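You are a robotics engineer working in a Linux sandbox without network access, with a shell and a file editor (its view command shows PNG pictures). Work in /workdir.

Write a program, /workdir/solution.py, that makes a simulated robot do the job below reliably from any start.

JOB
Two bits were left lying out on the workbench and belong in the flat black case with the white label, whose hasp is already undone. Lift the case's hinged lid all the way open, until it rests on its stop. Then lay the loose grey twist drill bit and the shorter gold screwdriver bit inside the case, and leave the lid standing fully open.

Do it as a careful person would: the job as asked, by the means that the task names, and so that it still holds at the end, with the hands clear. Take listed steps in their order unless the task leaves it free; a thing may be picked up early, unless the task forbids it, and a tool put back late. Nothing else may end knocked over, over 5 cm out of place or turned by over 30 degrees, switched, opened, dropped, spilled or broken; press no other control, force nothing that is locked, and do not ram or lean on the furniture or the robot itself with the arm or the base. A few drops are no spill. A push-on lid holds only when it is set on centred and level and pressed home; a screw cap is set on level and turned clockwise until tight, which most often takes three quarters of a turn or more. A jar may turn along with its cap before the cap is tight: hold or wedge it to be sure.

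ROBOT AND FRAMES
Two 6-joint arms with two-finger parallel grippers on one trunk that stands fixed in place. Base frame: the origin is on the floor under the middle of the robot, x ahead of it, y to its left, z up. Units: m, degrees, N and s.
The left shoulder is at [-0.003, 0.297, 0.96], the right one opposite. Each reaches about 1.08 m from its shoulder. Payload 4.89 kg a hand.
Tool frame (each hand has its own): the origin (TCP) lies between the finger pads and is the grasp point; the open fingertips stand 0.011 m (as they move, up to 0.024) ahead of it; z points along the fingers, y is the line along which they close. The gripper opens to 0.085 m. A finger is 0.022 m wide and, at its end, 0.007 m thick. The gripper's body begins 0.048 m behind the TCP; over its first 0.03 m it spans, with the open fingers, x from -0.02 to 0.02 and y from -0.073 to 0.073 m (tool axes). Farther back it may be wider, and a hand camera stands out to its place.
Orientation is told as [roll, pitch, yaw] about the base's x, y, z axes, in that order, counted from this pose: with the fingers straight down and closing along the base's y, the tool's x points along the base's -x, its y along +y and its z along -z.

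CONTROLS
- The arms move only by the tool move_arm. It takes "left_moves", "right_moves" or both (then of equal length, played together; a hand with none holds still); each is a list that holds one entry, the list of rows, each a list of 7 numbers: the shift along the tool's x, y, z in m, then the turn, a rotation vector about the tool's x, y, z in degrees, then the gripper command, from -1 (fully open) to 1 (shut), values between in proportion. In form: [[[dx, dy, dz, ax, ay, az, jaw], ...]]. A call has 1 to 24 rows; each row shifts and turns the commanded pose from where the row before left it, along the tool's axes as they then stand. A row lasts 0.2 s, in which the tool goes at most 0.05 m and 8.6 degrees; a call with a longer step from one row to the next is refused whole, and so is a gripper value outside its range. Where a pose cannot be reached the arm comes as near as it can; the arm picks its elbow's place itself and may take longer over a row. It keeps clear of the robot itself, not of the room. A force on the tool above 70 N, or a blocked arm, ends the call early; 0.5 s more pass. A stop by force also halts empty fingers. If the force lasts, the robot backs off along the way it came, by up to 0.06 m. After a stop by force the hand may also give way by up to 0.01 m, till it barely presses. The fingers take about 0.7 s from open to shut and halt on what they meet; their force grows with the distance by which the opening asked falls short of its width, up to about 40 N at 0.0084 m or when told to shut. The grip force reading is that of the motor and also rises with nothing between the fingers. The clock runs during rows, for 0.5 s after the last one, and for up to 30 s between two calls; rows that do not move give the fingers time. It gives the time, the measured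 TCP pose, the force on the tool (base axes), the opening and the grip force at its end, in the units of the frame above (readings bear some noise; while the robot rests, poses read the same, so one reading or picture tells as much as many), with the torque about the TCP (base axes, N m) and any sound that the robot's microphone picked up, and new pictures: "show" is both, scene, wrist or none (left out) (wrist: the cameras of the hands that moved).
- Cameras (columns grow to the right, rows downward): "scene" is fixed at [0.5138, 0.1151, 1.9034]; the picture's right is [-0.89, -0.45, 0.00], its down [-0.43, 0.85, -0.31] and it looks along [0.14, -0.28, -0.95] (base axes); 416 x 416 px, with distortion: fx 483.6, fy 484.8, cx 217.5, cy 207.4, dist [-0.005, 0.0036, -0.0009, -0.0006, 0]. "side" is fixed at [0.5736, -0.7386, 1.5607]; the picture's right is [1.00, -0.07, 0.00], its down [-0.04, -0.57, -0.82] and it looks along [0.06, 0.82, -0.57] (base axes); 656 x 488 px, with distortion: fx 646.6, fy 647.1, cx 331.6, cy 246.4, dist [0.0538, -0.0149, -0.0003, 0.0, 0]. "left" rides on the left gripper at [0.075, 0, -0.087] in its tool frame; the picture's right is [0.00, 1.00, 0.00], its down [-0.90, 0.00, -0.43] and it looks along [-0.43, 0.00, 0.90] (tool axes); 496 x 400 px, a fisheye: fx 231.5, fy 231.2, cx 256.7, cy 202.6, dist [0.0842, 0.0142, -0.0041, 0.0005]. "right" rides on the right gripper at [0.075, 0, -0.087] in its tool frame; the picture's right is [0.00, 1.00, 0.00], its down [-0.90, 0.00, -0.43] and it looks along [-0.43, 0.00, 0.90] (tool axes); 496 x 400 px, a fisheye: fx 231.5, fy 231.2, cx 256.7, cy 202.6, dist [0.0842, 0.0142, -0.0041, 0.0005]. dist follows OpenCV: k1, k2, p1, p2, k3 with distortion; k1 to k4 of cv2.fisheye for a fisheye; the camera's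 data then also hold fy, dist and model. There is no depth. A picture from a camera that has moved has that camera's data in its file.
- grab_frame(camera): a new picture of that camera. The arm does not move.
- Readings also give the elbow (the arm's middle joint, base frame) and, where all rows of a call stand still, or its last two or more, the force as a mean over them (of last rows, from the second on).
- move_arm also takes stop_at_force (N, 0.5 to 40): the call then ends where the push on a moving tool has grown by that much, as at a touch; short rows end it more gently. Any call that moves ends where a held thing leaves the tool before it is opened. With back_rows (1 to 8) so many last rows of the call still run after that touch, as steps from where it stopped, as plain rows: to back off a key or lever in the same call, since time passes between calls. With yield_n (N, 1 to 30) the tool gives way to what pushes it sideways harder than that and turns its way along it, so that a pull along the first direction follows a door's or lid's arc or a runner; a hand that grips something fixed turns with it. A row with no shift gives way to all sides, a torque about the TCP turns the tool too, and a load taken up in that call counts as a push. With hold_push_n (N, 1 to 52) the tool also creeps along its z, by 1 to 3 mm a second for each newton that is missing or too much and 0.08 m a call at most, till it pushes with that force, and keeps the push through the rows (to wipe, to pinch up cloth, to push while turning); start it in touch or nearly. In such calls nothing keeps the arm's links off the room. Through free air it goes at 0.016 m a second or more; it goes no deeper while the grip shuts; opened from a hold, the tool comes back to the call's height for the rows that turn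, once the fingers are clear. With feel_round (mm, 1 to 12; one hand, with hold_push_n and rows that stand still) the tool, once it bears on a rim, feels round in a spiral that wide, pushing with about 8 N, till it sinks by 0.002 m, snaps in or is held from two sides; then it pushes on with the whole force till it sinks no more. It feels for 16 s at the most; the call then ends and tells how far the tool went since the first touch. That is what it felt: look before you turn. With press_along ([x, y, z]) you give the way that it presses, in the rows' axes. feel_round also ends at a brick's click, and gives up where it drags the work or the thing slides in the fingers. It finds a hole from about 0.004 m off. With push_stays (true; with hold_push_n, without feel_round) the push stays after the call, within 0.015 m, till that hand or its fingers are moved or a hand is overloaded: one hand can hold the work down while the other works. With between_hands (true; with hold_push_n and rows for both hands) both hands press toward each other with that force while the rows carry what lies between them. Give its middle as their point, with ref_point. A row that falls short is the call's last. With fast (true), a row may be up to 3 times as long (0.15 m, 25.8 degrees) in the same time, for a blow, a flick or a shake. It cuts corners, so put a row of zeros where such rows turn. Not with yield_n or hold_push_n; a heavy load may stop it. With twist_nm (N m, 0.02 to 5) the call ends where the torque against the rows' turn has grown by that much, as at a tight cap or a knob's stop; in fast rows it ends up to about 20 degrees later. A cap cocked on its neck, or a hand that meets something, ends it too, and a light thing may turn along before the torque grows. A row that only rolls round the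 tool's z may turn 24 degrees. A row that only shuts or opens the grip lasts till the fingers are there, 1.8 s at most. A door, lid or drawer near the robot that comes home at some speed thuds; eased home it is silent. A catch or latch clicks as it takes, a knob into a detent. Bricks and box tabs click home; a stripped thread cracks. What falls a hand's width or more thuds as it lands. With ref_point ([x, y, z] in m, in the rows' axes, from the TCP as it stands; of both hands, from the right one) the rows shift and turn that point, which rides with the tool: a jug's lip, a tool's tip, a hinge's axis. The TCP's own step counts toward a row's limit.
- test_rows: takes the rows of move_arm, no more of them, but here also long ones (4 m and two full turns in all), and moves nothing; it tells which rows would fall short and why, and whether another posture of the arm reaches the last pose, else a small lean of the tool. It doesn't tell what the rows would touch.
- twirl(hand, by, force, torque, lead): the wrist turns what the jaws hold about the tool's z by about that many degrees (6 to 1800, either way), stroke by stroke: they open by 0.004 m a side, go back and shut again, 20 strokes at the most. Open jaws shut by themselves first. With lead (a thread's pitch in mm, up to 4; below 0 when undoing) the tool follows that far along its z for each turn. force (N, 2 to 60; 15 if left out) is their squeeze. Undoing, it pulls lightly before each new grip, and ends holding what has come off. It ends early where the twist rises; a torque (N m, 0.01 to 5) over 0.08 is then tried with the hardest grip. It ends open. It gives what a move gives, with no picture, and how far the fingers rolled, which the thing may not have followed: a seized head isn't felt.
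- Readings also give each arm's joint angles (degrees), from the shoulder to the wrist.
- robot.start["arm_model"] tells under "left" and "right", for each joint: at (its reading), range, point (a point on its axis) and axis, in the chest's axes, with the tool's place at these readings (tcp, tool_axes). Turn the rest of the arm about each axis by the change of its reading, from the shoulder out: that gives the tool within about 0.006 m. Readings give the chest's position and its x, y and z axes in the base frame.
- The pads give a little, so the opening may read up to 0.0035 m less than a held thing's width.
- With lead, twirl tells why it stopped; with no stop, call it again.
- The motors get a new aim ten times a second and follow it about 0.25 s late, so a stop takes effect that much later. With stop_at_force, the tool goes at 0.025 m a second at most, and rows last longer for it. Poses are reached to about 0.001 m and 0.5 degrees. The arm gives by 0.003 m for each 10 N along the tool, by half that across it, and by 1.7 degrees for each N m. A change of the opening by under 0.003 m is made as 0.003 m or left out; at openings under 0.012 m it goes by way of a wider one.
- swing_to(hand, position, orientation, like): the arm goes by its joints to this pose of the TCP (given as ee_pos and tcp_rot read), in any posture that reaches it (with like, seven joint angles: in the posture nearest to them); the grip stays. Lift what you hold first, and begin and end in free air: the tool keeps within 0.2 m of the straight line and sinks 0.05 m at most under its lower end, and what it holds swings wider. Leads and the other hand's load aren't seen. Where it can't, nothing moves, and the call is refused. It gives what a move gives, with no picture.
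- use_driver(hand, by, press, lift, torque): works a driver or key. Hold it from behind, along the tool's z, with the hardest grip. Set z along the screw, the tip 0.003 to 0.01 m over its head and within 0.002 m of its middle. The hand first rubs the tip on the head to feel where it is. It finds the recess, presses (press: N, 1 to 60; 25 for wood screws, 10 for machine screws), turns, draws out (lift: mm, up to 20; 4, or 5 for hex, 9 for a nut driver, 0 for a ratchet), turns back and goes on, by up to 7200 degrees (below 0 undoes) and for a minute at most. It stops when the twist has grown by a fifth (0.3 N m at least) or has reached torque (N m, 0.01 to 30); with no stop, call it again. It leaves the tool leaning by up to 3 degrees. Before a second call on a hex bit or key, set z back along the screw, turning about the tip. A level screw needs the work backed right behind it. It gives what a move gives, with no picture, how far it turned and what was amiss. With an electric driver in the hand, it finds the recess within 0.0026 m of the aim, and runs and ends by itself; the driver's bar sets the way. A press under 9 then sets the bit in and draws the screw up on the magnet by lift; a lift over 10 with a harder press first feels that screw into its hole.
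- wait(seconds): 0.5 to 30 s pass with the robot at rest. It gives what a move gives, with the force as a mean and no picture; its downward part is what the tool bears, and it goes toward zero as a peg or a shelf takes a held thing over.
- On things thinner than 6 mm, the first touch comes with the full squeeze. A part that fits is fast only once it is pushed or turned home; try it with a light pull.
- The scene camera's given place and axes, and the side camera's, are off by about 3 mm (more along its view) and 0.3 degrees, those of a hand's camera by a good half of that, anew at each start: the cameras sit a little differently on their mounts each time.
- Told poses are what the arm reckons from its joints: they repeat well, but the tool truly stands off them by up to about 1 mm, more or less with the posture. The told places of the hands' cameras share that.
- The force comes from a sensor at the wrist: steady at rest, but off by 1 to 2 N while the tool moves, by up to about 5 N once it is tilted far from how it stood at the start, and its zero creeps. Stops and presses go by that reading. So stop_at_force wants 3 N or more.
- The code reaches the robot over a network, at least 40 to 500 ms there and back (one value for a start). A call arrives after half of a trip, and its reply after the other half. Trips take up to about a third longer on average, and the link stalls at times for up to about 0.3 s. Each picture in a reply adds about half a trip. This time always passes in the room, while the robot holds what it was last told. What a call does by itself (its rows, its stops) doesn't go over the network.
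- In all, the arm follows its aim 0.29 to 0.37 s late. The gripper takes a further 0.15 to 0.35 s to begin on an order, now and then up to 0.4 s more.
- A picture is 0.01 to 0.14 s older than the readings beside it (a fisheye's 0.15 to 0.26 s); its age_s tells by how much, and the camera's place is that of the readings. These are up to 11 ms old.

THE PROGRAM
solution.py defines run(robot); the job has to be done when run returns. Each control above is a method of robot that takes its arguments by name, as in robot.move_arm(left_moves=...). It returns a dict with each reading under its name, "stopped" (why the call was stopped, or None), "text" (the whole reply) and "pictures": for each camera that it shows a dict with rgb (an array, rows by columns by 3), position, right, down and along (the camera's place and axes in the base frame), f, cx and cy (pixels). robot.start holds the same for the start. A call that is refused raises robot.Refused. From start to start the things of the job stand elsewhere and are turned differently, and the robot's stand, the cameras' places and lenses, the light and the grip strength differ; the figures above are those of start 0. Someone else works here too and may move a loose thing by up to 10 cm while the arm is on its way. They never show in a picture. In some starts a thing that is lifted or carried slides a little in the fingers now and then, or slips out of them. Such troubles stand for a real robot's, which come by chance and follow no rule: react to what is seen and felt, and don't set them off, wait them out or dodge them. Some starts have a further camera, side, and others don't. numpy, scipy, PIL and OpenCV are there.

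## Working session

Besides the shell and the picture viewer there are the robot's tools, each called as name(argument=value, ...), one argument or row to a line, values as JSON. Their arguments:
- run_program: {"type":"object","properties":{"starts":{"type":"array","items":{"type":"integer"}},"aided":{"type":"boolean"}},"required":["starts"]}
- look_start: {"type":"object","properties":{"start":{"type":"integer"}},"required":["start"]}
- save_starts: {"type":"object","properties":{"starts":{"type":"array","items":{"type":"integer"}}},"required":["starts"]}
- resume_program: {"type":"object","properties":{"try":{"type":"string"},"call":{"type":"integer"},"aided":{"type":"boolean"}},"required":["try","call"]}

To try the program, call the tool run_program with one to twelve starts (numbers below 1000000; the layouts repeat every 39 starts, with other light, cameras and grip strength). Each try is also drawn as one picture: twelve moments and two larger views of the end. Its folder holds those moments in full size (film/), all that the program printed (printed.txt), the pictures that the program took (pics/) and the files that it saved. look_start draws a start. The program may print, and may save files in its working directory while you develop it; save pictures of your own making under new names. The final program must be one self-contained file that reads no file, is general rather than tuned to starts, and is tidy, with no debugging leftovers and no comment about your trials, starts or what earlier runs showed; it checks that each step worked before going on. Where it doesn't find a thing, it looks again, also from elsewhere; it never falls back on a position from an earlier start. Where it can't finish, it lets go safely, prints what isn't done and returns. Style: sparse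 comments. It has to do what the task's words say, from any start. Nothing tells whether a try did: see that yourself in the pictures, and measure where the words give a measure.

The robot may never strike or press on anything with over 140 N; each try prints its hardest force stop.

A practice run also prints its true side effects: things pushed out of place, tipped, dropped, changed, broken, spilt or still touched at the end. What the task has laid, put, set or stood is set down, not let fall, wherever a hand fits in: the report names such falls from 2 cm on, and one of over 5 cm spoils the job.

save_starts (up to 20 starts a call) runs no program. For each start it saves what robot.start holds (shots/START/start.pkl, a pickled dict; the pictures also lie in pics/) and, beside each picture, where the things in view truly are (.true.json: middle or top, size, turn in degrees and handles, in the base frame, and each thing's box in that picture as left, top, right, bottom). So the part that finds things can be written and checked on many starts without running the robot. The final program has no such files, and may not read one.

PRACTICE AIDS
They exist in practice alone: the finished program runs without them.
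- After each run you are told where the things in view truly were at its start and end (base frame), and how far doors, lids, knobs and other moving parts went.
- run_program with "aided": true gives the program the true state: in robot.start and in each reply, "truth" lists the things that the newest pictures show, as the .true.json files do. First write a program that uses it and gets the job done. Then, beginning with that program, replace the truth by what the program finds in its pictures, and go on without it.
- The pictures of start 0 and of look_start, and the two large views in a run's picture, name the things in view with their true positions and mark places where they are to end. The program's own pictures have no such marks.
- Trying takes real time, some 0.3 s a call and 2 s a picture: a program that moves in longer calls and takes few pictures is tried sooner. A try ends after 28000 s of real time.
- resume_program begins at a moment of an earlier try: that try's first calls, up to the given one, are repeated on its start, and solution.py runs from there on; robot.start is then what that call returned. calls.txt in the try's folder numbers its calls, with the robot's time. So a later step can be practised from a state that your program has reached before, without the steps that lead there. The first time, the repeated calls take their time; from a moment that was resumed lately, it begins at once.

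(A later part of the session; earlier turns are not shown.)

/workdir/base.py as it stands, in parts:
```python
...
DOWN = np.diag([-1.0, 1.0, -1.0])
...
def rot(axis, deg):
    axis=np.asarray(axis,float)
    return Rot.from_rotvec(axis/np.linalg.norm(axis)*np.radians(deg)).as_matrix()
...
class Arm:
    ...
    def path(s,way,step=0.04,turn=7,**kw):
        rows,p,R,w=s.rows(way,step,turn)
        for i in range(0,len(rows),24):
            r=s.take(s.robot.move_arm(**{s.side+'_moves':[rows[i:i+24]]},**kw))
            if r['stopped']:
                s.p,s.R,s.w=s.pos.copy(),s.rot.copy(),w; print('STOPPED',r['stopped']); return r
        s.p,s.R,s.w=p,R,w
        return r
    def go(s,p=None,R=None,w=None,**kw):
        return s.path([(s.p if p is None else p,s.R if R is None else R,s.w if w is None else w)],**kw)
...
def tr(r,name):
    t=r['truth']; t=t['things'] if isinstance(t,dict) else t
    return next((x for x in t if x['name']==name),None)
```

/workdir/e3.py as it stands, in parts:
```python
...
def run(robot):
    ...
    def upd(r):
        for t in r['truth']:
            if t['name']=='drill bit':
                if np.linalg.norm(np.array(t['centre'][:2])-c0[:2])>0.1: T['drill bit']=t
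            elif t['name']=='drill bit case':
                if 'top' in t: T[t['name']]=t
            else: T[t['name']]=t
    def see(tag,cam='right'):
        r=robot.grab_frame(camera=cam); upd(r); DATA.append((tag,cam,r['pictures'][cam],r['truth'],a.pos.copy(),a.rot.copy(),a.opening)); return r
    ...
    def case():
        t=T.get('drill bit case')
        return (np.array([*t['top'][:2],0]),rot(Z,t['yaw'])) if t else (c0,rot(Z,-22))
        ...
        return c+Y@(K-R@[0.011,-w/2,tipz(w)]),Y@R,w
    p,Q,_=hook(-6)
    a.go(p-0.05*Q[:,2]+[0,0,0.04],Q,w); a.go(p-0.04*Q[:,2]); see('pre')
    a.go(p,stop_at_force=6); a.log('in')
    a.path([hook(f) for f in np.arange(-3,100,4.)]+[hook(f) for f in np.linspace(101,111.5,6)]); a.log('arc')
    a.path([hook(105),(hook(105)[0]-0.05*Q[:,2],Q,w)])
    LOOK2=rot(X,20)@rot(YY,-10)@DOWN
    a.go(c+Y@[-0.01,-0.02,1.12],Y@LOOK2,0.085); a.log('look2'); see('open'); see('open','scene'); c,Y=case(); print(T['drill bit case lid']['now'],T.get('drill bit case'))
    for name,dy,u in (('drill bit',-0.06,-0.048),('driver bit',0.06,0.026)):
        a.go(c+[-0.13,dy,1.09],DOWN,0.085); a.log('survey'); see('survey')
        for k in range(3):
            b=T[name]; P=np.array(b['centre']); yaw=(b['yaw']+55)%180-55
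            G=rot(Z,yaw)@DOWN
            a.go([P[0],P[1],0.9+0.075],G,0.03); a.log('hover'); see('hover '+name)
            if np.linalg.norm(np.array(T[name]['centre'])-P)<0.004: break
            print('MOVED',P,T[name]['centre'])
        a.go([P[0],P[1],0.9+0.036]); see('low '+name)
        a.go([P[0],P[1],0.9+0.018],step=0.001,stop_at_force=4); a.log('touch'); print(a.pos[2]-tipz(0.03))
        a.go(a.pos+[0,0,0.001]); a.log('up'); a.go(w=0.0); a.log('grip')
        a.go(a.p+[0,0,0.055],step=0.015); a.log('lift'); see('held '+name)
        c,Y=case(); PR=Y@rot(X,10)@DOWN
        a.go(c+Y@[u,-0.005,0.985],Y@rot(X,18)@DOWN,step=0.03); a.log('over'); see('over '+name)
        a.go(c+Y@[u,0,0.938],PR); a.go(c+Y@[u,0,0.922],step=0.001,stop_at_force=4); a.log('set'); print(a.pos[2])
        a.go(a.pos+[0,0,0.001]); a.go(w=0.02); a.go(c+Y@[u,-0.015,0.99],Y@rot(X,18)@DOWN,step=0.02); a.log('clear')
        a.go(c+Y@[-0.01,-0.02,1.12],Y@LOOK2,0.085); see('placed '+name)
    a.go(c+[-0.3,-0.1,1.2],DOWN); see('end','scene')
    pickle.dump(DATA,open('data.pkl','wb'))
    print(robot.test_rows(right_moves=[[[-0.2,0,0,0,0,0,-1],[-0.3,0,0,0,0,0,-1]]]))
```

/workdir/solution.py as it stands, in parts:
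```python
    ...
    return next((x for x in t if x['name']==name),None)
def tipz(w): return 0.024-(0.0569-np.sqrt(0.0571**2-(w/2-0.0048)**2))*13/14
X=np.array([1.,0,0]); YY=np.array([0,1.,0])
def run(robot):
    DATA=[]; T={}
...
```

run_program(
  starts=[7],
  aided=true,
)

```text
start 7: the program ran to its end; ended at 99 s after 58 calls; force stops 0; side effects: bitcase was pushed out of place; bitcase lid was not taken as far as it goes; picture: runs/005_start7/film.png
truly, at the start (base frame, m): drill bit case lid middle [0.805, 0.054, 0.945], turned to 0.2 degrees (shut 0.0, open 110.0); drill bit middle [0.66, -0.03, 0.904], turned 90.0 degrees; drill bit case top [0.805, 0.055, 0.905], turned -22.0 degrees; driver bit middle [0.626, 0.152, 0.902], turned 17.0 degrees; long treated stud middle [0.654, 0.375, 1.101], turned -1.0 degrees; spray gun cup middle [0.773, 0.302, 0.952], turned -30.0 degrees; pine offcut middle [0.76, 0.205, 0.916], turned -20.0 degrees
truly, at the end (base frame, m): drill bit case lid middle [0.827, 0.154, 1.003], turned to 73.2 degrees (shut 0.0, open 110.0); drill bit middle [0.66, -0.03, 0.904], turned 90.0 degrees; drill bit case top [0.829, 0.101, 0.905], turned 2.0 degrees; driver bit middle [0.626, 0.152, 0.902], turned 17.0 degrees; long treated stud middle [0.654, 0.375, 1.101], turned -1.0 degrees; insulating tape roll middle [0.675, -0.105, 0.909], turned 0.0 degrees
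truly, parts that move: drill bit case lid turns from 0 (shut) to 110 (open) degrees: 0.2 at the start, 0.2 to 73.2 on the way, 73.2 at the end; drill bit case hasp turns from 0 (shut) to 80 (open) degrees: 80 at the start, 80 to 80 on the way, 80 at the end; steel hinge leaf turns from 0 (shut) to 175 (open) degrees: 0 at the start, 0 to 0 on the way, 0 at the end
q [20.7, 30.7, 0.0, 66.1, 103.0, 73.2, 20.8] None []
survey t 64.1 err [-108.1  -54.6   70.5] 1.1 F [1.2 0.  0.2] op 0.0851 0.0 q [34.4, 37.2, 0.0, 37.5, 74.9, 90.0, 35.5] None []
hover t 67.0 err [-107.4  -53.    70.5] 1.4 F [0.8 0.1 0.3] op 0.0296 0.1 q [37.4, 26.6, 0.0, 71.1, 97.8, 90.0, 21.7] None []
touch t 73.5 err [-107.3  -52.9   70.8] 1.4 F [0.4 0.5 0.2] op 0.0296 0.1 q [37.4, 28.3, 0.0, 77.1, 105.4, 90.0, 21.7] None []
0.9654671037179463
up t 75.4 err [-109.   -50.7   70.4] 1.4 F [ 0.5  1.1 -0.3] op 0.0296 0.0 q [40.0, 11.3, 0.0, 89.7, 101.2, 90.0, 24.3] None []
grip t 76.9 err [-108.6  -50.6   70.1] 1.4 F [ 0.6  0.5 -0.3] op 0.0 24.5 q [40.0, 11.4, 0.0, 89.6, 101.1, 90.0, 24.3] None []
lift t 78.6 err [-108.8  -50.6   69.9] 1.4 F [ 0.3  0.4 -0.5] op 0.0 24.2 q [40.0, 10.5, 0.0, 82.7, 93.3, 90.0, 24.3] None []
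over t 82.3 err [-108.8  -57.6   70.5] 1.2 F [0.4 2.3 0.5] op 0.0 23.7 q [19.4, 41.9, 0.0, 48.2, 96.3, 73.1, 19.5] None []
set t 88.1 err [-108.4  -57.8   70.2] 1.2 F [1.  1.9 0.6] op 0.0 24.3 q [21.9, 45.7, 0.0, 49.1, 98.6, 80.4, 21.4] None []
0.9922
clear t 93.7 err [-108.9  -58.5   70. ] 1.0 F [0.3 2.7 0.4] op 0.02 0.1 q [18.6, 41.0, 0.0, 49.1, 95.9, 72.9, 18.5] None []
{'stopped': None, 'text': 'right hand would fall short: row 2 (row 2: joint 3 at its end (1 is at the shoulder); short by 0.238 m and 0.0 degrees; no clear posture reaches the last pose from here)', 'right hand would fall short': 'row 2 (row 2: joint 3 at its end (1 is at the shoulder); short by 0.238 m and 0.0 degrees; no clear posture reaches the last pose from here)', 'truth': [{'name': 'drill bit case lid', 'centre': [0.827, 0.154, 1.003], 'handles': [[0.883, 0.136, 1.074]], 'moves': 'turns', 'axis': [-1.0, -0.04, 0.0], 'pivot': [0.826, 0.166, 0.938], 'now': 73.2, 'shut_open': [0.0, 110.0]}, {'name': 'drill bit', 'centre': [0.66, -0.03, 0.904], 'size': [0.075, 0.008, 0.008], 'yaw': 90.0, 'tilt': 0, 'foot_top_z': [0.9, 0.908]}, {'name': 'drill bit case', 'top': [0.829, 0.101, 0.905], 'size': [0.186, 0.116], 'yaw': 2.0}, {'name': 'driver bit', 'centre': [0.626, 0.152, 0.902], 'size': [0.052, 0.006, 0.006], 'yaw': 17.0, 'tilt': 0, 'foot_top_z': [0.899, 0.905]}, {'name': 'long treated stud', 'centre': [0.654, 0.375, 1.101], 'size': [2.428, 0.089, 0.038], 'yaw': -1.0, 'tilt': 64, 'foot_top_z': [0.0, 2.202]}, {'name': 'insulating tape roll', 'centre': [0.675, -0.105, 0.909], 'size': [0.064, 0.064, 0.019], 'yaw': 0.0, 'tilt': 0, 'foot_top_z': [0.9, 0.919]}], 'pictures': {}}
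```

```bash
cd /workdir; head -9 runs/005_start7/printed.txt | cut -c1-250; head -20 runs/005_start7/calls.txt | cut -c1-200
```

```text
left t 1.8 err [-0.1  0.1 -0.2] 0.2 F [-0.1  0.  -0.2] op 0.0851 0.0 q [3.1, -21.6, 0.0, 79.9, 58.5, 89.7, 3.3] None []
look t 5.3 err [-0.4  0.4 -0.3] 0.4 F [ 1.2 -0.2  0.3] op 0.0851 0.1 q [21.7, 36.7, 0.0, 52.4, 107.9, 87.6, 45.8] None []
in t 12.1 err [-0.4  0.  -0. ] 0.1 F [1.6 1.  1.6] op 0.0599 0.1 q [14.1, 42.0, 0.0, 84.7, 175.1, 74.5, 53.5] None []
arc t 20.2 err [-0.3 -0.2 -0.2] 0.2 F [2.2 0.5 0.4] op 0.0603 0.7 q [24.6, 56.1, 0.0, 38.6, 144.3, 82.4, 60.5] None []
look2 t 23.7 err [-0.4 -0.8  0. ] 0.4 F [1.5 1.4 0.6] op 0.0851 0.1 q [21.2, 39.9, 0.0, 47.0, 108.3, 82.5, 46.2] None []
73.2 {'name': 'drill bit case', 'top': [0.829, 0.101, 0.905], 'size': [0.186, 0.116], 'yaw': 2.0}
survey t 26.3 err [-0.9 -0.5  0.2] 0.2 F [ 0.7  0.5 -0.1] op 0.0851 0.0 q [26.0, 42.5, 0.0, 38.9, 81.6, 90.1, 26.0] None []
hover t 28.9 err [-108.6  -58.2   70.3] 1.1 F [-0.1  0.3 -0.2] op 0.0296 0.1 q [26.2, 65.9, 0.0, 1.1, 67.2, 90.1, 25.3] None []
MOVED [0.872 0.133 0.909] [0.66, -0.03, 0.904]
1 1.8 s move_arm
2 5.3 s move_arm
3 5.5 s grab_frame
4 7.8 s move_arm
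5 9.1 s move_arm
6 9.3 s grab_frame
7 12.1 s move_arm
8 17.8 s move_arm
9 20.2 s move_arm
10 21.8 s move_arm
11 23.7 s move_arm
12 23.9 s grab_frame
13 24.3 s grab_frame
14 26.3 s move_arm
15 26.6 s grab_frame
16 28.9 s move_arm
17 29.2 s grab_frame
18 32.8 s move_arm
19 33.1 s grab_frame
20 34.4 s move_arm
```

View /workdir/runs/005_start7/film.png

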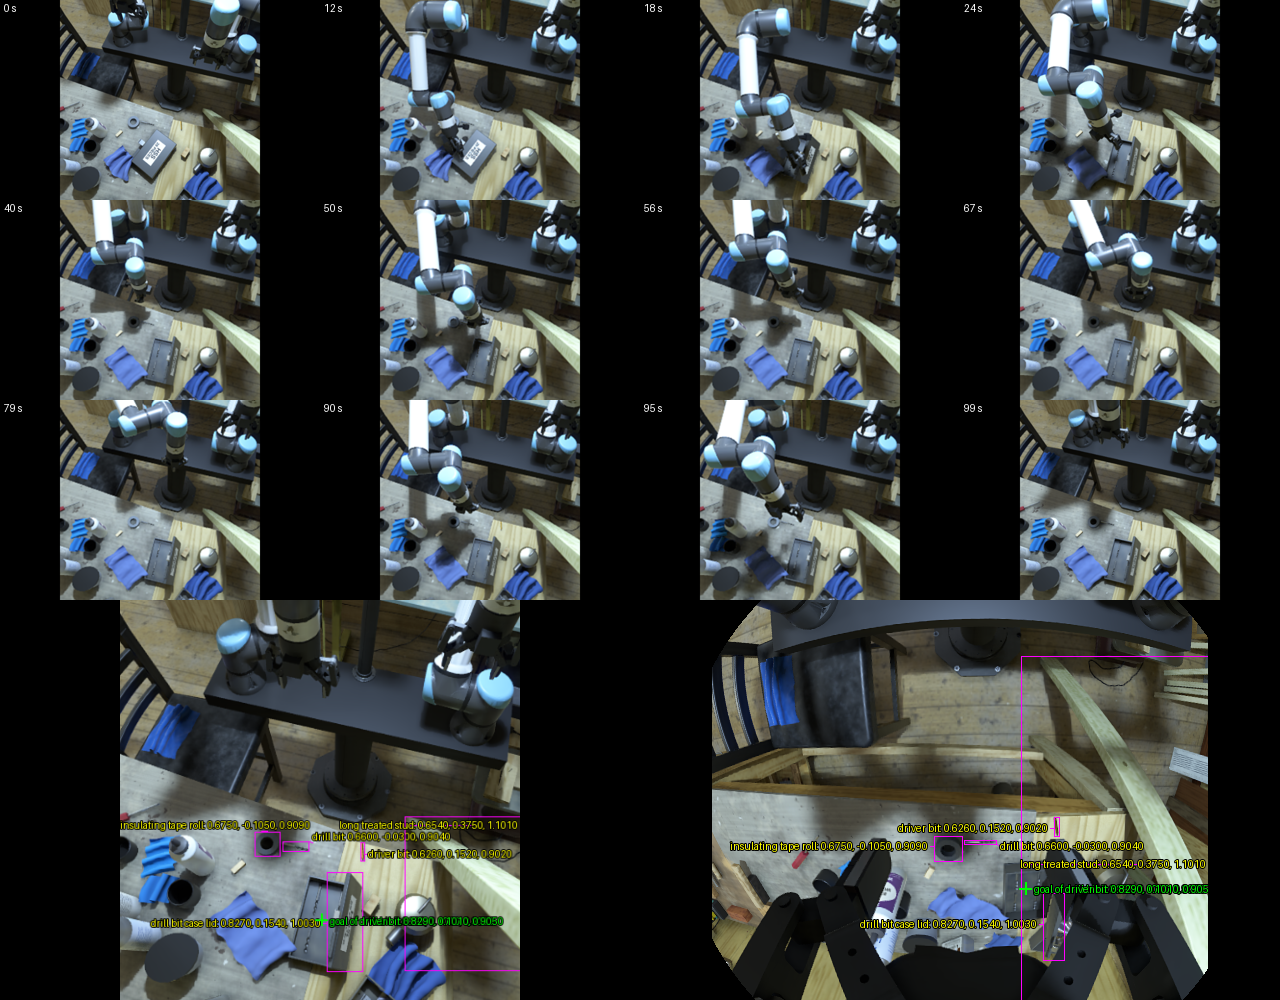

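```bash
cd /workdir; python3 - <<'E'
s=open('base.py').read()
s=s.replace("        s.p,s.R,s.w=p,R,w\n        return r","        s.p,s.R,s.w=p,R,w\n        if np.linalg.norm(s.pos-p)>0.008: print('SHORT',s.pos-p); s.p,s.R=s.pos.copy(),s.rot.copy()\n        return r")
s+='''def tipz(w): return 0.024-(0.0569-np.sqrt(0.0571**2-(w/2-0.0048)**2))*13/14
X=np.array([1.,0,0]); YY=np.array([0,1.,0])
'''
open('base.py','w').write(s)
E
cat > e4.py <<'E'
def run(robot):
    a=Arm(robot); l=Arm(robot,'left')
    H=np.array([0,0.0646,0.938])
    def state():
        lid=tr(a.r,'drill bit case lid'); ax=lid['axis']; Y=rot(Z,np.degrees(np.arctan2(-ax[1],-ax[0])))
        return np.array(lid['pivot'])-Y@H,Y,lid['now'],lid
    c,Y,th,_=state()
    l.go([0.33,0.27,1.32])
    a.go(c+Y@[-0.02,-0.05,1.11],Y@rot(X,15)@rot(YY,-12)@DOWN,show='wrist')
    R=rot(X,45)@rot(YY,-25)@DOWN; w=0.06
    def hook(phi):
        K=H+rot(X,-phi)@[0.042,-0.136,0]
        return c+Y@(K-R@[0.011,-w/2,tipz(w)]),Y@R,w
    p,Q,_=hook(-5)
    a.path([(p-0.05*Q[:,2]+[0,0,0.04],Q,w),(p-0.04*Q[:,2],Q,w),(p,Q,w)],step=0.02)
    out=[]
    for lo,hi in ((-3,21),(21,41),(41,57)):
        a.path([hook(f) for f in np.arange(lo,hi,3.)]); c2,Y2,th,lid=state(); out.append((th,((c2-c)*1000).round().tolist()[:2]))
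    print(out)
    a.path([hook(50),(hook(50)[0]-0.06*Q[:,2],Q,w)])
    R=rot(X,75)@rot(YY,-25)@DOWN; out=[]
    for rho in (0.12,0.10,0.085,0.07,0.055):
        c,Y,th,_=state()
        def push(phi):
            K=H+rot(X,-phi)@[0,-rho,0]
            return c+Y@(K-R@[0.011,0.007,0.024]),Y@R,0
        if rho==0.12: a.go(*push(th-18))
        a.go(*push(th-5)); a.path([push(f) for f in np.arange(th-2,th+6.1,1)]); c2,Y2,th2,lid=state(); f=a.force.copy()
        a.go(*push(th-2))
        out.append((rho,round(th2-th,1),round(float(np.linalg.norm(c2-c)*1000)),lid['axis'][2],(f-a.force).round(1).tolist()))
    print(th2,out)
E
cat base.py e4.py > solution.py
```

```text
(no output)
```

run_program(
  starts=[7,0,1,2],
  aided=true,
)

```text
start 7: the program ran to its end; ended at 44 s after 23 calls; force stops 0; side effects: bitcase lid was not taken as far as it goes; picture: runs/006_start7/film.png
truly, at the start (base frame, m): drill bit case lid middle [0.805, 0.054, 0.945], turned to 0.2 degrees (shut 0.0, open 110.0); drill bit middle [0.66, -0.03, 0.904], turned 90.0 degrees; drill bit case top [0.805, 0.055, 0.905], turned -22.0 degrees; driver bit middle [0.626, 0.152, 0.902], turned 17.0 degrees; long treated stud middle [0.654, 0.375, 1.101], turned -1.0 degrees; spray gun cup middle [0.773, 0.302, 0.952], turned -30.0 degrees; pine offcut middle [0.76, 0.205, 0.916], turned -20.0 degrees
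truly, at the end (base frame, m): drill bit case lid middle [0.823, 0.101, 1.003], turned to 70.7 degrees (shut 0.0, open 110.0); drill bit middle [0.66, -0.03, 0.904], turned 90.0 degrees; drill bit case top [0.804, 0.057, 0.905], turned -22.0 degrees; driver bit middle [0.626, 0.152, 0.902], turned 17.0 degrees; drill bit case hasp middle [0.812, 0.076, 1.082], turned to 77.6 degrees (shut 0.0, open 80.0); drill bit case middle [0.804, 0.057, 0.919], turned -22.0 degrees; drill bit middle [0.857, 0.067, 0.909], turned -22.0 degrees; drill bit middle [0.774, 0.101, 0.909], turned -22.0 degrees; drill bit middle [0.834, 0.012, 0.909], turned -22.0 degrees; drill bit middle [0.751, 0.046, 0.909], turned -22.0 degrees; pine offcut middle [0.76, 0.205, 0.916], turned -20.0 degrees; denim rag middle [0.888, -0.094, 0.916], its own corners [[0.904, -0.188, 0.911], [0.953, -0.034, 0.904], [0.851, -0.021, 0.931], [0.809, -0.118, 0.914]], 43% lying open; insulating tape roll middle [0.675, -0.105, 0.909], turned 0.0 degrees; steel hinge leaf middle [0.979, 0.218, 0.904], turned to 0.0 degrees (shut 0.0, open 175.0); maple offcut middle [0.755, -0.16, 0.906], turned -30.0 degrees; spray gun cup middle [0.773, 0.302, 0.952], turned -30.0 degrees
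truly, parts that move: drill bit case lid turns from 0 (shut) to 110 (open) degrees: 0.2 at the start, 0.2 to 70.7 on the way, 70.7 at the end; drill bit case hasp turns from 0 (shut) to 80 (open) degrees: 80 at the start, 77.6 to 80 on the way, 77.6 at the end; steel hinge leaf turns from 0 (shut) to 175 (open) degrees: 0 at the start, 0 to 0 on the way, 0 at the end
[(17.7, [0.0, 0.0]), (37.6, [0.0, 0.0]), (54.1, [0.0, 0.0])]
SHORT [-0.00053504 -0.00306025  0.00928376]
STOPPED stopped in row 2 (right hand): the arm was blocked (forearm on something outside); the commanded pose is now the measured one
SHORT [ 0.00012737 -0.00205651  0.00917456]
STOPPED stopped in row 1 (right hand): the arm was blocked (forearm on something outside); the commanded pose is now the measured one
STOPPED stopped in row 3 (right hand): the arm was blocked (forearm on something outside); the commanded pose is now the measured one
STOPPED stopped in row 1 (right hand): the arm was blocked (forearm on something outside); the commanded pose is now the measured one
67.8 [(0.12, 3.5, 2, 0.0, [-0.3, -1.9, -0.8]), (0.1, 4.3, 0, 0.0, [0.3, -1.9, -0.3]), (0.085, 3.7, 0, 0.0, [-0.2, -2.1, -1.0]), (0.07, 0.0, 0, 0.0, [0.6, -0.5, -0.2]), (0.055, 2.1, 0, 0.0, [0.2, 0.8, 1.7])]

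start 0: the program ran to its end; ended at 41 s after 23 calls; force stops 0; side effects: bitcase was pushed out of place; bitcase lid was not taken as far as it goes; picture: runs/006_start0/film.png
truly, at the start (base frame, m): drill bit case lid middle [0.805, -0.046, 0.945], turned to 0.2 degrees (shut 0.0, open 110.0); drill bit middle [0.66, -0.13, 0.904], turned 90.0 degrees; drill bit case top [0.805, -0.045, 0.905], turned -22.0 degrees; driver bit middle [0.647, 0.021, 0.903], turned -115.0 degrees; long treated stud middle [0.654, 0.275, 1.101], turned -1.0 degrees; insulating tape roll middle [0.675, -0.205, 0.909], turned 0.0 degrees
truly, at the end (base frame, m): drill bit case lid middle [0.822, 0.022, 0.945], turned to 0.2 degrees (shut 0.0, open 110.0); drill bit middle [0.66, -0.13, 0.904], turned 90.0 degrees; drill bit case top [0.822, 0.023, 0.905], turned -20.0 degrees; driver bit middle [0.647, 0.021, 0.903], turned -115.0 degrees; drill bit case hasp middle [0.793, -0.057, 0.946], turned to 79.9 degrees (shut 0.0, open 80.0); drill bit case middle [0.822, 0.023, 0.919], turned -20.0 degrees; pine offcut middle [0.766, 0.125, 0.916], turned -20.0 degrees; denim rag middle [0.891, -0.169, 0.913], its own corners [[0.905, -0.285, 0.914], [0.965, -0.118, 0.901], [0.875, -0.051, 0.932], [0.807, -0.219, 0.916]], 59% lying open; steel hinge leaf middle [0.979, 0.118, 0.904], turned to 0.0 degrees (shut 0.0, open 175.0); insulating tape roll middle [0.675, -0.205, 0.909], turned 0.0 degrees; spray gun cup middle [0.773, 0.202, 0.952], turned -30.0 degrees; steel hinge middle [0.986, 0.133, 0.906], turned -25.0 degrees; maple offcut middle [0.755, -0.26, 0.906], turned -30.0 degrees; corner brace middle [1.035, 0.096, 0.918], turned -25.0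 degrees; denim rag middle [0.894, 0.219, 0.917], its own corners [[0.926, 0.133, 0.917], [0.968, 0.229, 0.95], [0.887, 0.317, 0.9], [0.815, 0.196, 0.923]], 40% lying open; denim rag middle [1.101, -0.038, 0.907], its own corners [[1.119, -0.111, 0.901], [1.164, -0.007, 0.904], [1.079, 0.026, 0.903], [1.036, -0.08, 0.901]], 72% lying open
truly, parts that move: drill bit case lid turns from 0 (shut) to 110 (open) degrees: 0.2 at the start, 0.2 to 54.2 on the way, 0.2 at the end; drill bit case hasp turns from 0 (shut) to 80 (open) degrees: 80 at the start, 79.4 to 80 on the way, 79.9 at the end; steel hinge leaf turns from 0 (shut) to 175 (open) degrees: 0 at the start, 0 to 0 on the way, 0 at the end
[(18.0, [0.0, 0.0]), (37.9, [0.0, 0.0]), (54.2, [0.0, 0.0])]
STOPPED stopped in row 3 (right hand): the arm was blocked (forearm on something outside); the commanded pose is now the measured one
STOPPED stopped in row 2 (right hand): the arm was blocked (forearm on something outside); the commanded pose is now the measured one
STOPPED stopped in row 3 (right hand): the arm was blocked (forearm on something outside); the commanded pose is now the measured one
STOPPED stopped in row 2 (right hand): the arm was blocked (forearm on something outside); the commanded pose is now the measured one
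STOPPED stopped in row 3 (right hand): the arm was blocked (forearm on something outside); the commanded pose is now the measured one
STOPPED stopped in row 2 (right hand): the arm was blocked (forearm on something outside); the commanded pose is now the measured one
STOPPED stopped in row 3 (right hand): the arm was blocked (forearm on something outside); the commanded pose is now the measured one
STOPPED stopped in row 3 (right hand): the arm was blocked (forearm on something outside); the commanded pose is now the measured one
STOPPED stopped in row 3 (right hand): the arm was blocked (forearm on something outside); the commanded pose is now the measured one
STOPPED stopped in row 3 (right hand): the arm was blocked (forearm on something outside); the commanded pose is now the measured one
STOPPED stopped in row 3 (right hand): the arm was blocked (forearm on something outside); the commanded pose is now the measured one
STOPPED stopped in row 3 (right hand): the arm was blocked (forearm on something outside); the commanded pose is now the measured one
0.2 [(0.12, -24.1, 70, 0.0, [-0.9, -3.0, -0.6]), (0.1, -2.8, 0, 0.0, [-0.2, -0.9, -0.2]), (0.085, 0.0, 0, 0.0, [0.1, 0.0, -0.1]), (0.07, 0.0, 0, 0.0, [0.1, 0.0, -0.8]), (0.055, 0.0, 0, 0.0, [0.8, 0.5, -0.4])]

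start 1: the program ran to its end; ended at 45 s after 23 calls; force stops 0; side effects: bitcase lid was not taken as far as it goes; picture: runs/006_start1/film.png
truly, at the start (base frame, m): drill bit case lid middle [0.805, 0.004, 0.945], turned to 0.2 degrees (shut 0.0, open 110.0); drill bit middle [0.604, -0.107, 0.904], turned 72.0 degrees; drill bit case top [0.805, 0.005, 0.905], turned -22.0 degrees; driver bit middle [0.617, 0.107, 0.902], turned -125.0 degrees; long treated stud middle [0.654, 0.325, 1.101], turned -1.0 degrees; insulating tape roll middle [0.675, -0.155, 0.909], turned 0.0 degrees; spray gun cup middle [0.773, 0.252, 0.952], turned -30.0 degrees; pine offcut middle [0.76, 0.155, 0.916], turned -20.0 degrees; exterior wood glue bottle middle [0.772, -0.305, 1.01], turned -50.0 degrees
truly, at the end (base frame, m): drill bit case lid middle [0.825, 0.051, 1.003], turned to 72.1 degrees (shut 0.0, open 110.0); drill bit middle [0.604, -0.107, 0.904], turned 72.0 degrees; drill bit case top [0.805, 0.005, 0.905], turned -22.0 degrees; driver bit middle [0.617, 0.107, 0.902], turned -125.0 degrees; drill bit case hasp middle [0.814, 0.028, 1.084], turned to 79.9 degrees (shut 0.0, open 80.0); drill bit case middle [0.805, 0.005, 0.919], turned -22.0 degrees; drill bit middle [0.858, 0.016, 0.909], turned -22.0 degrees; drill bit middle [0.775, 0.05, 0.909], turned -22.0 degrees; drill bit middle [0.836, -0.04, 0.909], turned -22.0 degrees; drill bit middle [0.752, -0.006, 0.909], turned -22.0 degrees; pine offcut middle [0.76, 0.155, 0.916], turned -20.0 degrees; denim rag middle [0.888, -0.145, 0.916], its own corners [[0.904, -0.238, 0.911], [0.955, -0.085, 0.904], [0.852, -0.072, 0.931], [0.809, -0.168, 0.914]], 43% lying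 open; insulating tape roll middle [0.675, -0.155, 0.909], turned 0.0 degrees; steel hinge leaf middle [0.979, 0.168, 0.904], turned to 0.0 degrees (shut 0.0, open 175.0); spray gun cup middle [0.773, 0.252, 0.952], turned -30.0 degrees; maple offcut middle [0.755, -0.21, 0.906], turned -30.0 degrees
truly, parts that move: drill bit case lid turns from 0 (shut) to 110 (open) degrees: 0.2 at the start, 0.2 to 72.1 on the way, 72.1 at the end; drill bit case hasp turns from 0 (shut) to 80 (open) degrees: 80 at the start, 79.9 to 80 on the way, 79.9 at the end; steel hinge leaf turns from 0 (shut) to 175 (open) degrees: 0 at the start, 0 to 0 on the way, 0 at the end
[(18.4, [0.0, 0.0]), (38.0, [0.0, 0.0]), (54.6, [0.0, 0.0])]
STOPPED stopped in row 1 (right hand): the arm was blocked (forearm on something outside); the commanded pose is now the measured one
STOPPED stopped in row 3 (right hand): the arm was blocked (forearm on something outside); the commanded pose is now the measured one
STOPPED stopped in row 1 (right hand): the arm was blocked (forearm on something outside); the commanded pose is now the measured one
72.1 [(0.12, 4.7, 0, 0.0, [-1.4, -0.9, -1.1]), (0.1, 4.6, 0, 0.0, [0.1, -2.2, -1.3]), (0.085, 4.1, 0, 0.0, [0.3, -2.3, -0.7]), (0.07, 3.9, 0, 0.0, [-0.3, -2.8, -0.2]), (0.055, 0.0, 0, 0.0, [-0.1, 0.0, -1.5])]

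start 2: the program ran to its end; ended at 42 s after 23 calls; force stops 0; side effects: bitcase lid is still touched; bitcase lid was not taken as far as it goes; picture: runs/006_start2/film.png
truly, at the start (base frame, m): drill bit case lid middle [0.855, -0.046, 0.945], turned to 0.2 degrees (shut 0.0, open 110.0); drill bit middle [0.678, -0.128, 0.904], turned 132.0 degrees; drill bit case top [0.855, -0.045, 0.905], turned -22.0 degrees; driver bit middle [0.676, 0.064, 0.902], turned -74.0 degrees; exterior wood glue bottle middle [0.822, -0.355, 1.01], turned -50.0 degrees; insulating tape roll middle [0.725, -0.205, 0.909], turned 0.0 degrees; long treated stud middle [0.704, 0.275, 1.101], turned -1.0 degrees; maple offcut middle [0.805, -0.26, 0.906], turned -30.0 degrees
truly, at the end (base frame, m): drill bit case lid middle [0.873, 0.004, 1.002], turned to 67.3 degrees (shut 0.0, open 110.0); drill bit middle [0.678, -0.128, 0.904], turned 132.0 degrees; drill bit case top [0.856, -0.038, 0.905], turned -22.0 degrees; driver bit middle [0.676, 0.064, 0.902], turned -74.0 degrees; drill bit case hasp middle [0.861, -0.026, 1.08], turned to 79.3 degrees (shut 0.0, open 80.0); drill bit case middle [0.856, -0.038, 0.919], turned -22.0 degrees; drill bit middle [0.909, -0.027, 0.909], turned -22.0 degrees; drill bit middle [0.886, -0.083, 0.909], turned -22.0 degrees; drill bit middle [0.825, 0.007, 0.909], turned -22.0 degrees; drill bit middle [0.803, -0.049, 0.909], turned -22.0 degrees; pine offcut middle [0.81, 0.105, 0.916], turned -20.0 degrees; denim rag middle [0.938, -0.193, 0.916], its own corners [[0.954, -0.288, 0.911], [1.004, -0.134, 0.903], [0.905, -0.115, 0.932], [0.859, -0.218, 0.914]], 44% lying open; insulating tape roll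 middle [0.725, -0.205, 0.909], turned 0.0 degrees; steel hinge leaf middle [1.029, 0.118, 0.904], turned to 0.0 degrees (shut 0.0, open 175.0); maple offcut middle [0.805, -0.26, 0.906], turned -30.0 degrees; spray gun cup middle [0.823, 0.202, 0.952], turned -30.0 degrees
truly, parts that move: drill bit case lid turns from 0 (shut) to 110 (open) degrees: 0.2 at the start, 0.2 to 67.3 on the way, 67.3 at the end; drill bit case hasp turns from 0 (shut) to 80 (open) degrees: 80 at the start, 79.3 to 80 on the way, 79.3 at the end; steel hinge leaf turns from 0 (shut) to 175 (open) degrees: 0 at the start, 0 to 0 on the way, 0 at the end; dry lube can nozzle slides from 0 (shut) to 4 (open) mm: -0 at the start, -0 to -0 on the way, -0 at the end
[(17.8, [0.0, 0.0]), (37.8, [0.0, 0.0]), (54.1, [0.0, 0.0])]
SHORT [-3.87926084e-05 -2.73969132e-03  8.69120819e-03]
STOPPED stopped in row 3 (right hand): the arm was blocked (forearm on something outside); the commanded pose is now the measured one
SHORT [-0.00030004 -0.0011585   0.00820371]
STOPPED stopped in row 1 (right hand): the arm was blocked (forearm on something outside); the commanded pose is now the measured one
STOPPED stopped in row 3 (right hand): the arm was blocked (forearm on something outside); the commanded pose is now the measured one
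STOPPED stopped in row 1 (right hand): the arm was blocked (forearm on something outside); the commanded pose is now the measured one
64.8 [(0.12, 1.3, 7, 0.0, [-0.9, -1.9, -1.5]), (0.1, 3.8, 0, 0.0, [-0.2, -2.4, -0.4]), (0.085, 3.2, 0, 0.0, [-1.5, -1.8, -1.8]), (0.07, 0.3, 0, 0.0, [-0.2, -0.5, -1.7]), (0.055, 1.9, 0, 0.0, [0.4, 1.1, 2.1])]
```

```bash
cd /workdir; python3 - <<'E'
s=open('e3.py').read()
s=s.replace("def tipz(w): return 0.024-(0.0569-np.sqrt(0.0571**2-(w/2-0.0048)**2))*13/14\nX=np.array([1.,0,0]); YY=np.array([0,1.,0])\n","")
s=s.replace("if np.linalg.norm(np.array(t['centre'][:2])-c0[:2])>0.1:","if t['centre'][2]<0.907:")
i=s.index("    R=rot(X,45)"); j=s.index("    for name,dy,u")
s=s[:i]+'''    R=rot(X,45)@rot(YY,-25)@DOWN
    def hook(phi,u,rho,w):
        K=H+rot(X,-phi)@[u,-rho,0]
        return c+Y@(K-R@[0.011,-w/2,tipz(w)]),Y@R,w
    def far(tag):
        a.go(c+Y@[-0.10,-0.03,1.14],Y@rot(X,15)@rot(YY,-15)@DOWN,0.085); see(tag); t=T['drill bit case lid']; print(tag,t['now'],((case()[0]-c0)*1000).round()[:2],T['drill bit case']['yaw'],end='; ')
    p,Q,w=hook(-6,0.044,0.136,0.06)
    a.go(p-0.05*Q[:,2]+[0,0,0.04],Q,w); a.go(p-0.04*Q[:,2]); see('pre')
    a.go(p,stop_at_force=6)
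    a.path([hook(f,0.044,0.136+0.003*f/65,w) for f in np.arange(-3,66,4.)])
    p=hook(60,0.044,0.139,w)[0]; a.path([(p,Q,w),(p-0.06*Q[:,2],Q,w)])
    far('half'); c,Y=case(); th=T['drill bit case lid']['now']
    p,Q,w=hook(th-7,0,0.118,0.085)
    a.path([(p-0.08*Q[:,2],Q,w),(p,Q,w)],step=0.025)
    a.path([hook(f,0,0.118,w) for f in np.r_[np.arange(th-3,104,4.),np.linspace(105,112,5)]])
    p=hook(105,0,0.118,w)[0]; a.path([(p,Q,w),(p-0.08*Q[:,2],Q,w)])
    far('open'); see('open','scene'); c,Y=case()
    LOOK2=rot(X,20)@rot(YY,-10)@DOWN
'''+s[j:]
import re
s=re.sub(r";? ?[al]\.log\('\w+'\)","",s)
s=s.replace("; print(a.pos[2]-tipz(0.03))","; print('tip',round(a.pos[2]-tipz(0.03),4),end=' ')").replace("; print(a.pos[2])","; print('set',a.pos[2],a.opening,end=' ')")
s=s.replace("a.go(w=0.0)\n","a.go(w=0.0); print('grip',a.opening,end=' ')\n")
s=s.replace("    print(robot.test_rows(right_moves=[[[-0.2,0,0,0,0,0,-1],[-0.3,0,0,0,0,0,-1]]]))\n","")
s=s.replace("a.go(c+Y@[-0.01,-0.02,1.12],Y@LOOK2,0.085); see('placed '+name)","a.go(c+Y@[u+0.03,-0.03,1.02],Y@LOOK2); see('placed '+name)")
s=s.replace("a.go(c+[-0.3,-0.1,1.2],DOWN); see('end','scene')","far('end')")
open('e3.py','w').write(s)
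s=open('base.py').read()
s=s.replace("print('STOPPED',r['stopped'])","'stop_at_force' in kw or print('STOPPED',r['stopped'])")
open('base.py','w').write(s)
E
cat base.py e3.py > solution.py; python3 -m py_compile solution.py
```

```text
(no output)
```

run_program(
  starts=[7,2],
  aided=true,
)

```text
start 7: the program ran to its end; ended at 95 s after 59 calls; force stops 0; side effects: none; picture: runs/007_start7/film.png
truly, at the start (base frame, m): drill bit case lid middle [0.805, 0.054, 0.945], turned to 0.2 degrees (shut 0.0, open 110.0); drill bit middle [0.66, -0.03, 0.904], turned 90.0 degrees; drill bit case top [0.805, 0.055, 0.905], turned -22.0 degrees; driver bit middle [0.626, 0.152, 0.902], turned 17.0 degrees; long treated stud middle [0.654, 0.375, 1.101], turned -1.0 degrees; spray gun cup middle [0.773, 0.302, 0.952], turned -30.0 degrees; pine offcut middle [0.76, 0.205, 0.916], turned -20.0 degrees
truly, at the end (base frame, m): drill bit case lid middle [0.841, 0.141, 0.999], turned to 110.0 degrees (shut 0.0, open 110.0); drill bit middle [0.761, 0.077, 0.909], turned -22.0 degrees; drill bit case top [0.805, 0.055, 0.905], turned -22.0 degrees; driver bit middle [0.83, 0.05, 0.908], turned -22.0 degrees; drill bit case hasp middle [0.851, 0.169, 1.077], turned to 80.0 degrees (shut 0.0, open 80.0); drill bit middle [0.752, 0.044, 0.909], turned -22.0 degrees; drill bit middle [0.775, 0.1, 0.909], turned -22.0 degrees; drill bit case middle [0.805, 0.055, 0.919], turned -22.0 degrees; pine offcut middle [0.76, 0.205, 0.916], turned -20.0 degrees; drill bit middle [0.835, 0.01, 0.909], turned -22.0 degrees; drill bit middle [0.858, 0.066, 0.909], turned -22.0 degrees; insulating tape roll middle [0.675, -0.105, 0.909],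 turned 0.0 degrees; long treated stud middle [0.654, 0.375, 1.101], turned -1.0 degrees; spray gun cup middle [0.773, 0.302, 0.952], turned -30.0 degrees; maple offcut middle [0.755, -0.16, 0.906], turned -30.0 degrees; denim rag middle [0.888, -0.094, 0.916], its own corners [[0.904, -0.188, 0.911], [0.95, -0.033, 0.901], [0.841, -0.037, 0.94], [0.809, -0.118, 0.914]], 43% lying open
truly, parts that move: drill bit case lid turns from 0 (shut) to 110 (open) degrees: 0.2 at the start, 0.2 to 110 on the way, 110 at the end; drill bit case hasp turns from 0 (shut) to 80 (open) degrees: 80 at the start, 80 to 80 on the way, 80 at the end; steel hinge leaf turns from 0 (shut) to 175 (open) degrees: 0 at the start, 0 to 0 on the way, 0 at the end
half 63.1 [0. 0.] -22.0; open 110.0 [0. 0.] -22.0; tip 0.9006 grip 0.0081 set 0.9305 0.0081 tip 0.8996 grip 0.0063 set 0.9305 0.0063 end 110.0 [0. 0.] -22.0;

start 2: the program ran to its end; ended at 93 s after 59 calls; force stops 0; side effects: none; picture: runs/007_start2/film.png
truly, at the start (base frame, m): drill bit case lid middle [0.855, -0.046, 0.945], turned to 0.2 degrees (shut 0.0, open 110.0); drill bit middle [0.678, -0.128, 0.904], turned 132.0 degrees; drill bit case top [0.855, -0.045, 0.905], turned -22.0 degrees; driver bit middle [0.676, 0.064, 0.902], turned -74.0 degrees; exterior wood glue bottle middle [0.822, -0.355, 1.01], turned -50.0 degrees; insulating tape roll middle [0.725, -0.205, 0.909], turned 0.0 degrees; long treated stud middle [0.704, 0.275, 1.101], turned -1.0 degrees; maple offcut middle [0.805, -0.26, 0.906], turned -30.0 degrees
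truly, at the end (base frame, m): drill bit case lid middle [0.891, 0.042, 0.999], turned to 110.0 degrees (shut 0.0, open 110.0); drill bit middle [0.812, -0.022, 0.909], turned 158.0 degrees; drill bit case top [0.855, -0.044, 0.905], turned -22.0 degrees; driver bit middle [0.881, -0.048, 0.908], turned 158.0 degrees; drill bit case hasp middle [0.902, 0.069, 1.077], turned to 80.0 degrees (shut 0.0, open 80.0); drill bit middle [0.802, -0.055, 0.909], turned -22.0 degrees; drill bit middle [0.825, 0.0, 0.909], turned -22.0 degrees; drill bit case middle [0.855, -0.044, 0.919], turned -22.0 degrees; pine offcut middle [0.81, 0.105, 0.916], turned -20.0 degrees; drill bit middle [0.885, -0.089, 0.909], turned -22.0 degrees; drill bit middle [0.908, -0.034, 0.909], turned -22.0 degrees; insulating tape roll middle [0.725, -0.205, 0.909], turned 0.0 degrees; long treated stud middle [0.704, 0.275, 1.101], turned -1.0 degrees; spray gun cup middle [0.823, 0.202, 0.952], turned -30.0 degrees; maple offcut middle [0.805, -0.26, 0.906], turned -30.0 degrees; denim rag middle [0.938, -0.194, 0.916], its own corners [[0.954, -0.288, 0.911], [1.0, -0.133, 0.901], [0.891, -0.137, 0.94], [0.859, -0.218, 0.914]], 44% lying open
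truly, parts that move: drill bit case lid turns from 0 (shut) to 110 (open) degrees: 0.2 at the start, 0.2 to 110 on the way, 110 at the end; drill bit case hasp turns from 0 (shut) to 80 (open) degrees: 80 at the start, 80 to 80 on the way, 80 at the end; steel hinge leaf turns from 0 (shut) to 175 (open) degrees: 0 at the start, 0 to 0 on the way, 0 at the end
half 63.3 [0. 0.] -22.0; open 110.0 [0. 1.] -22.0; tip 0.9003 grip 0.0079 set 0.9354 0.0079 tip 0.8992 grip 0.0065 set 0.9304 0.0065 end 110.0 [0. 1.] -22.0;
```

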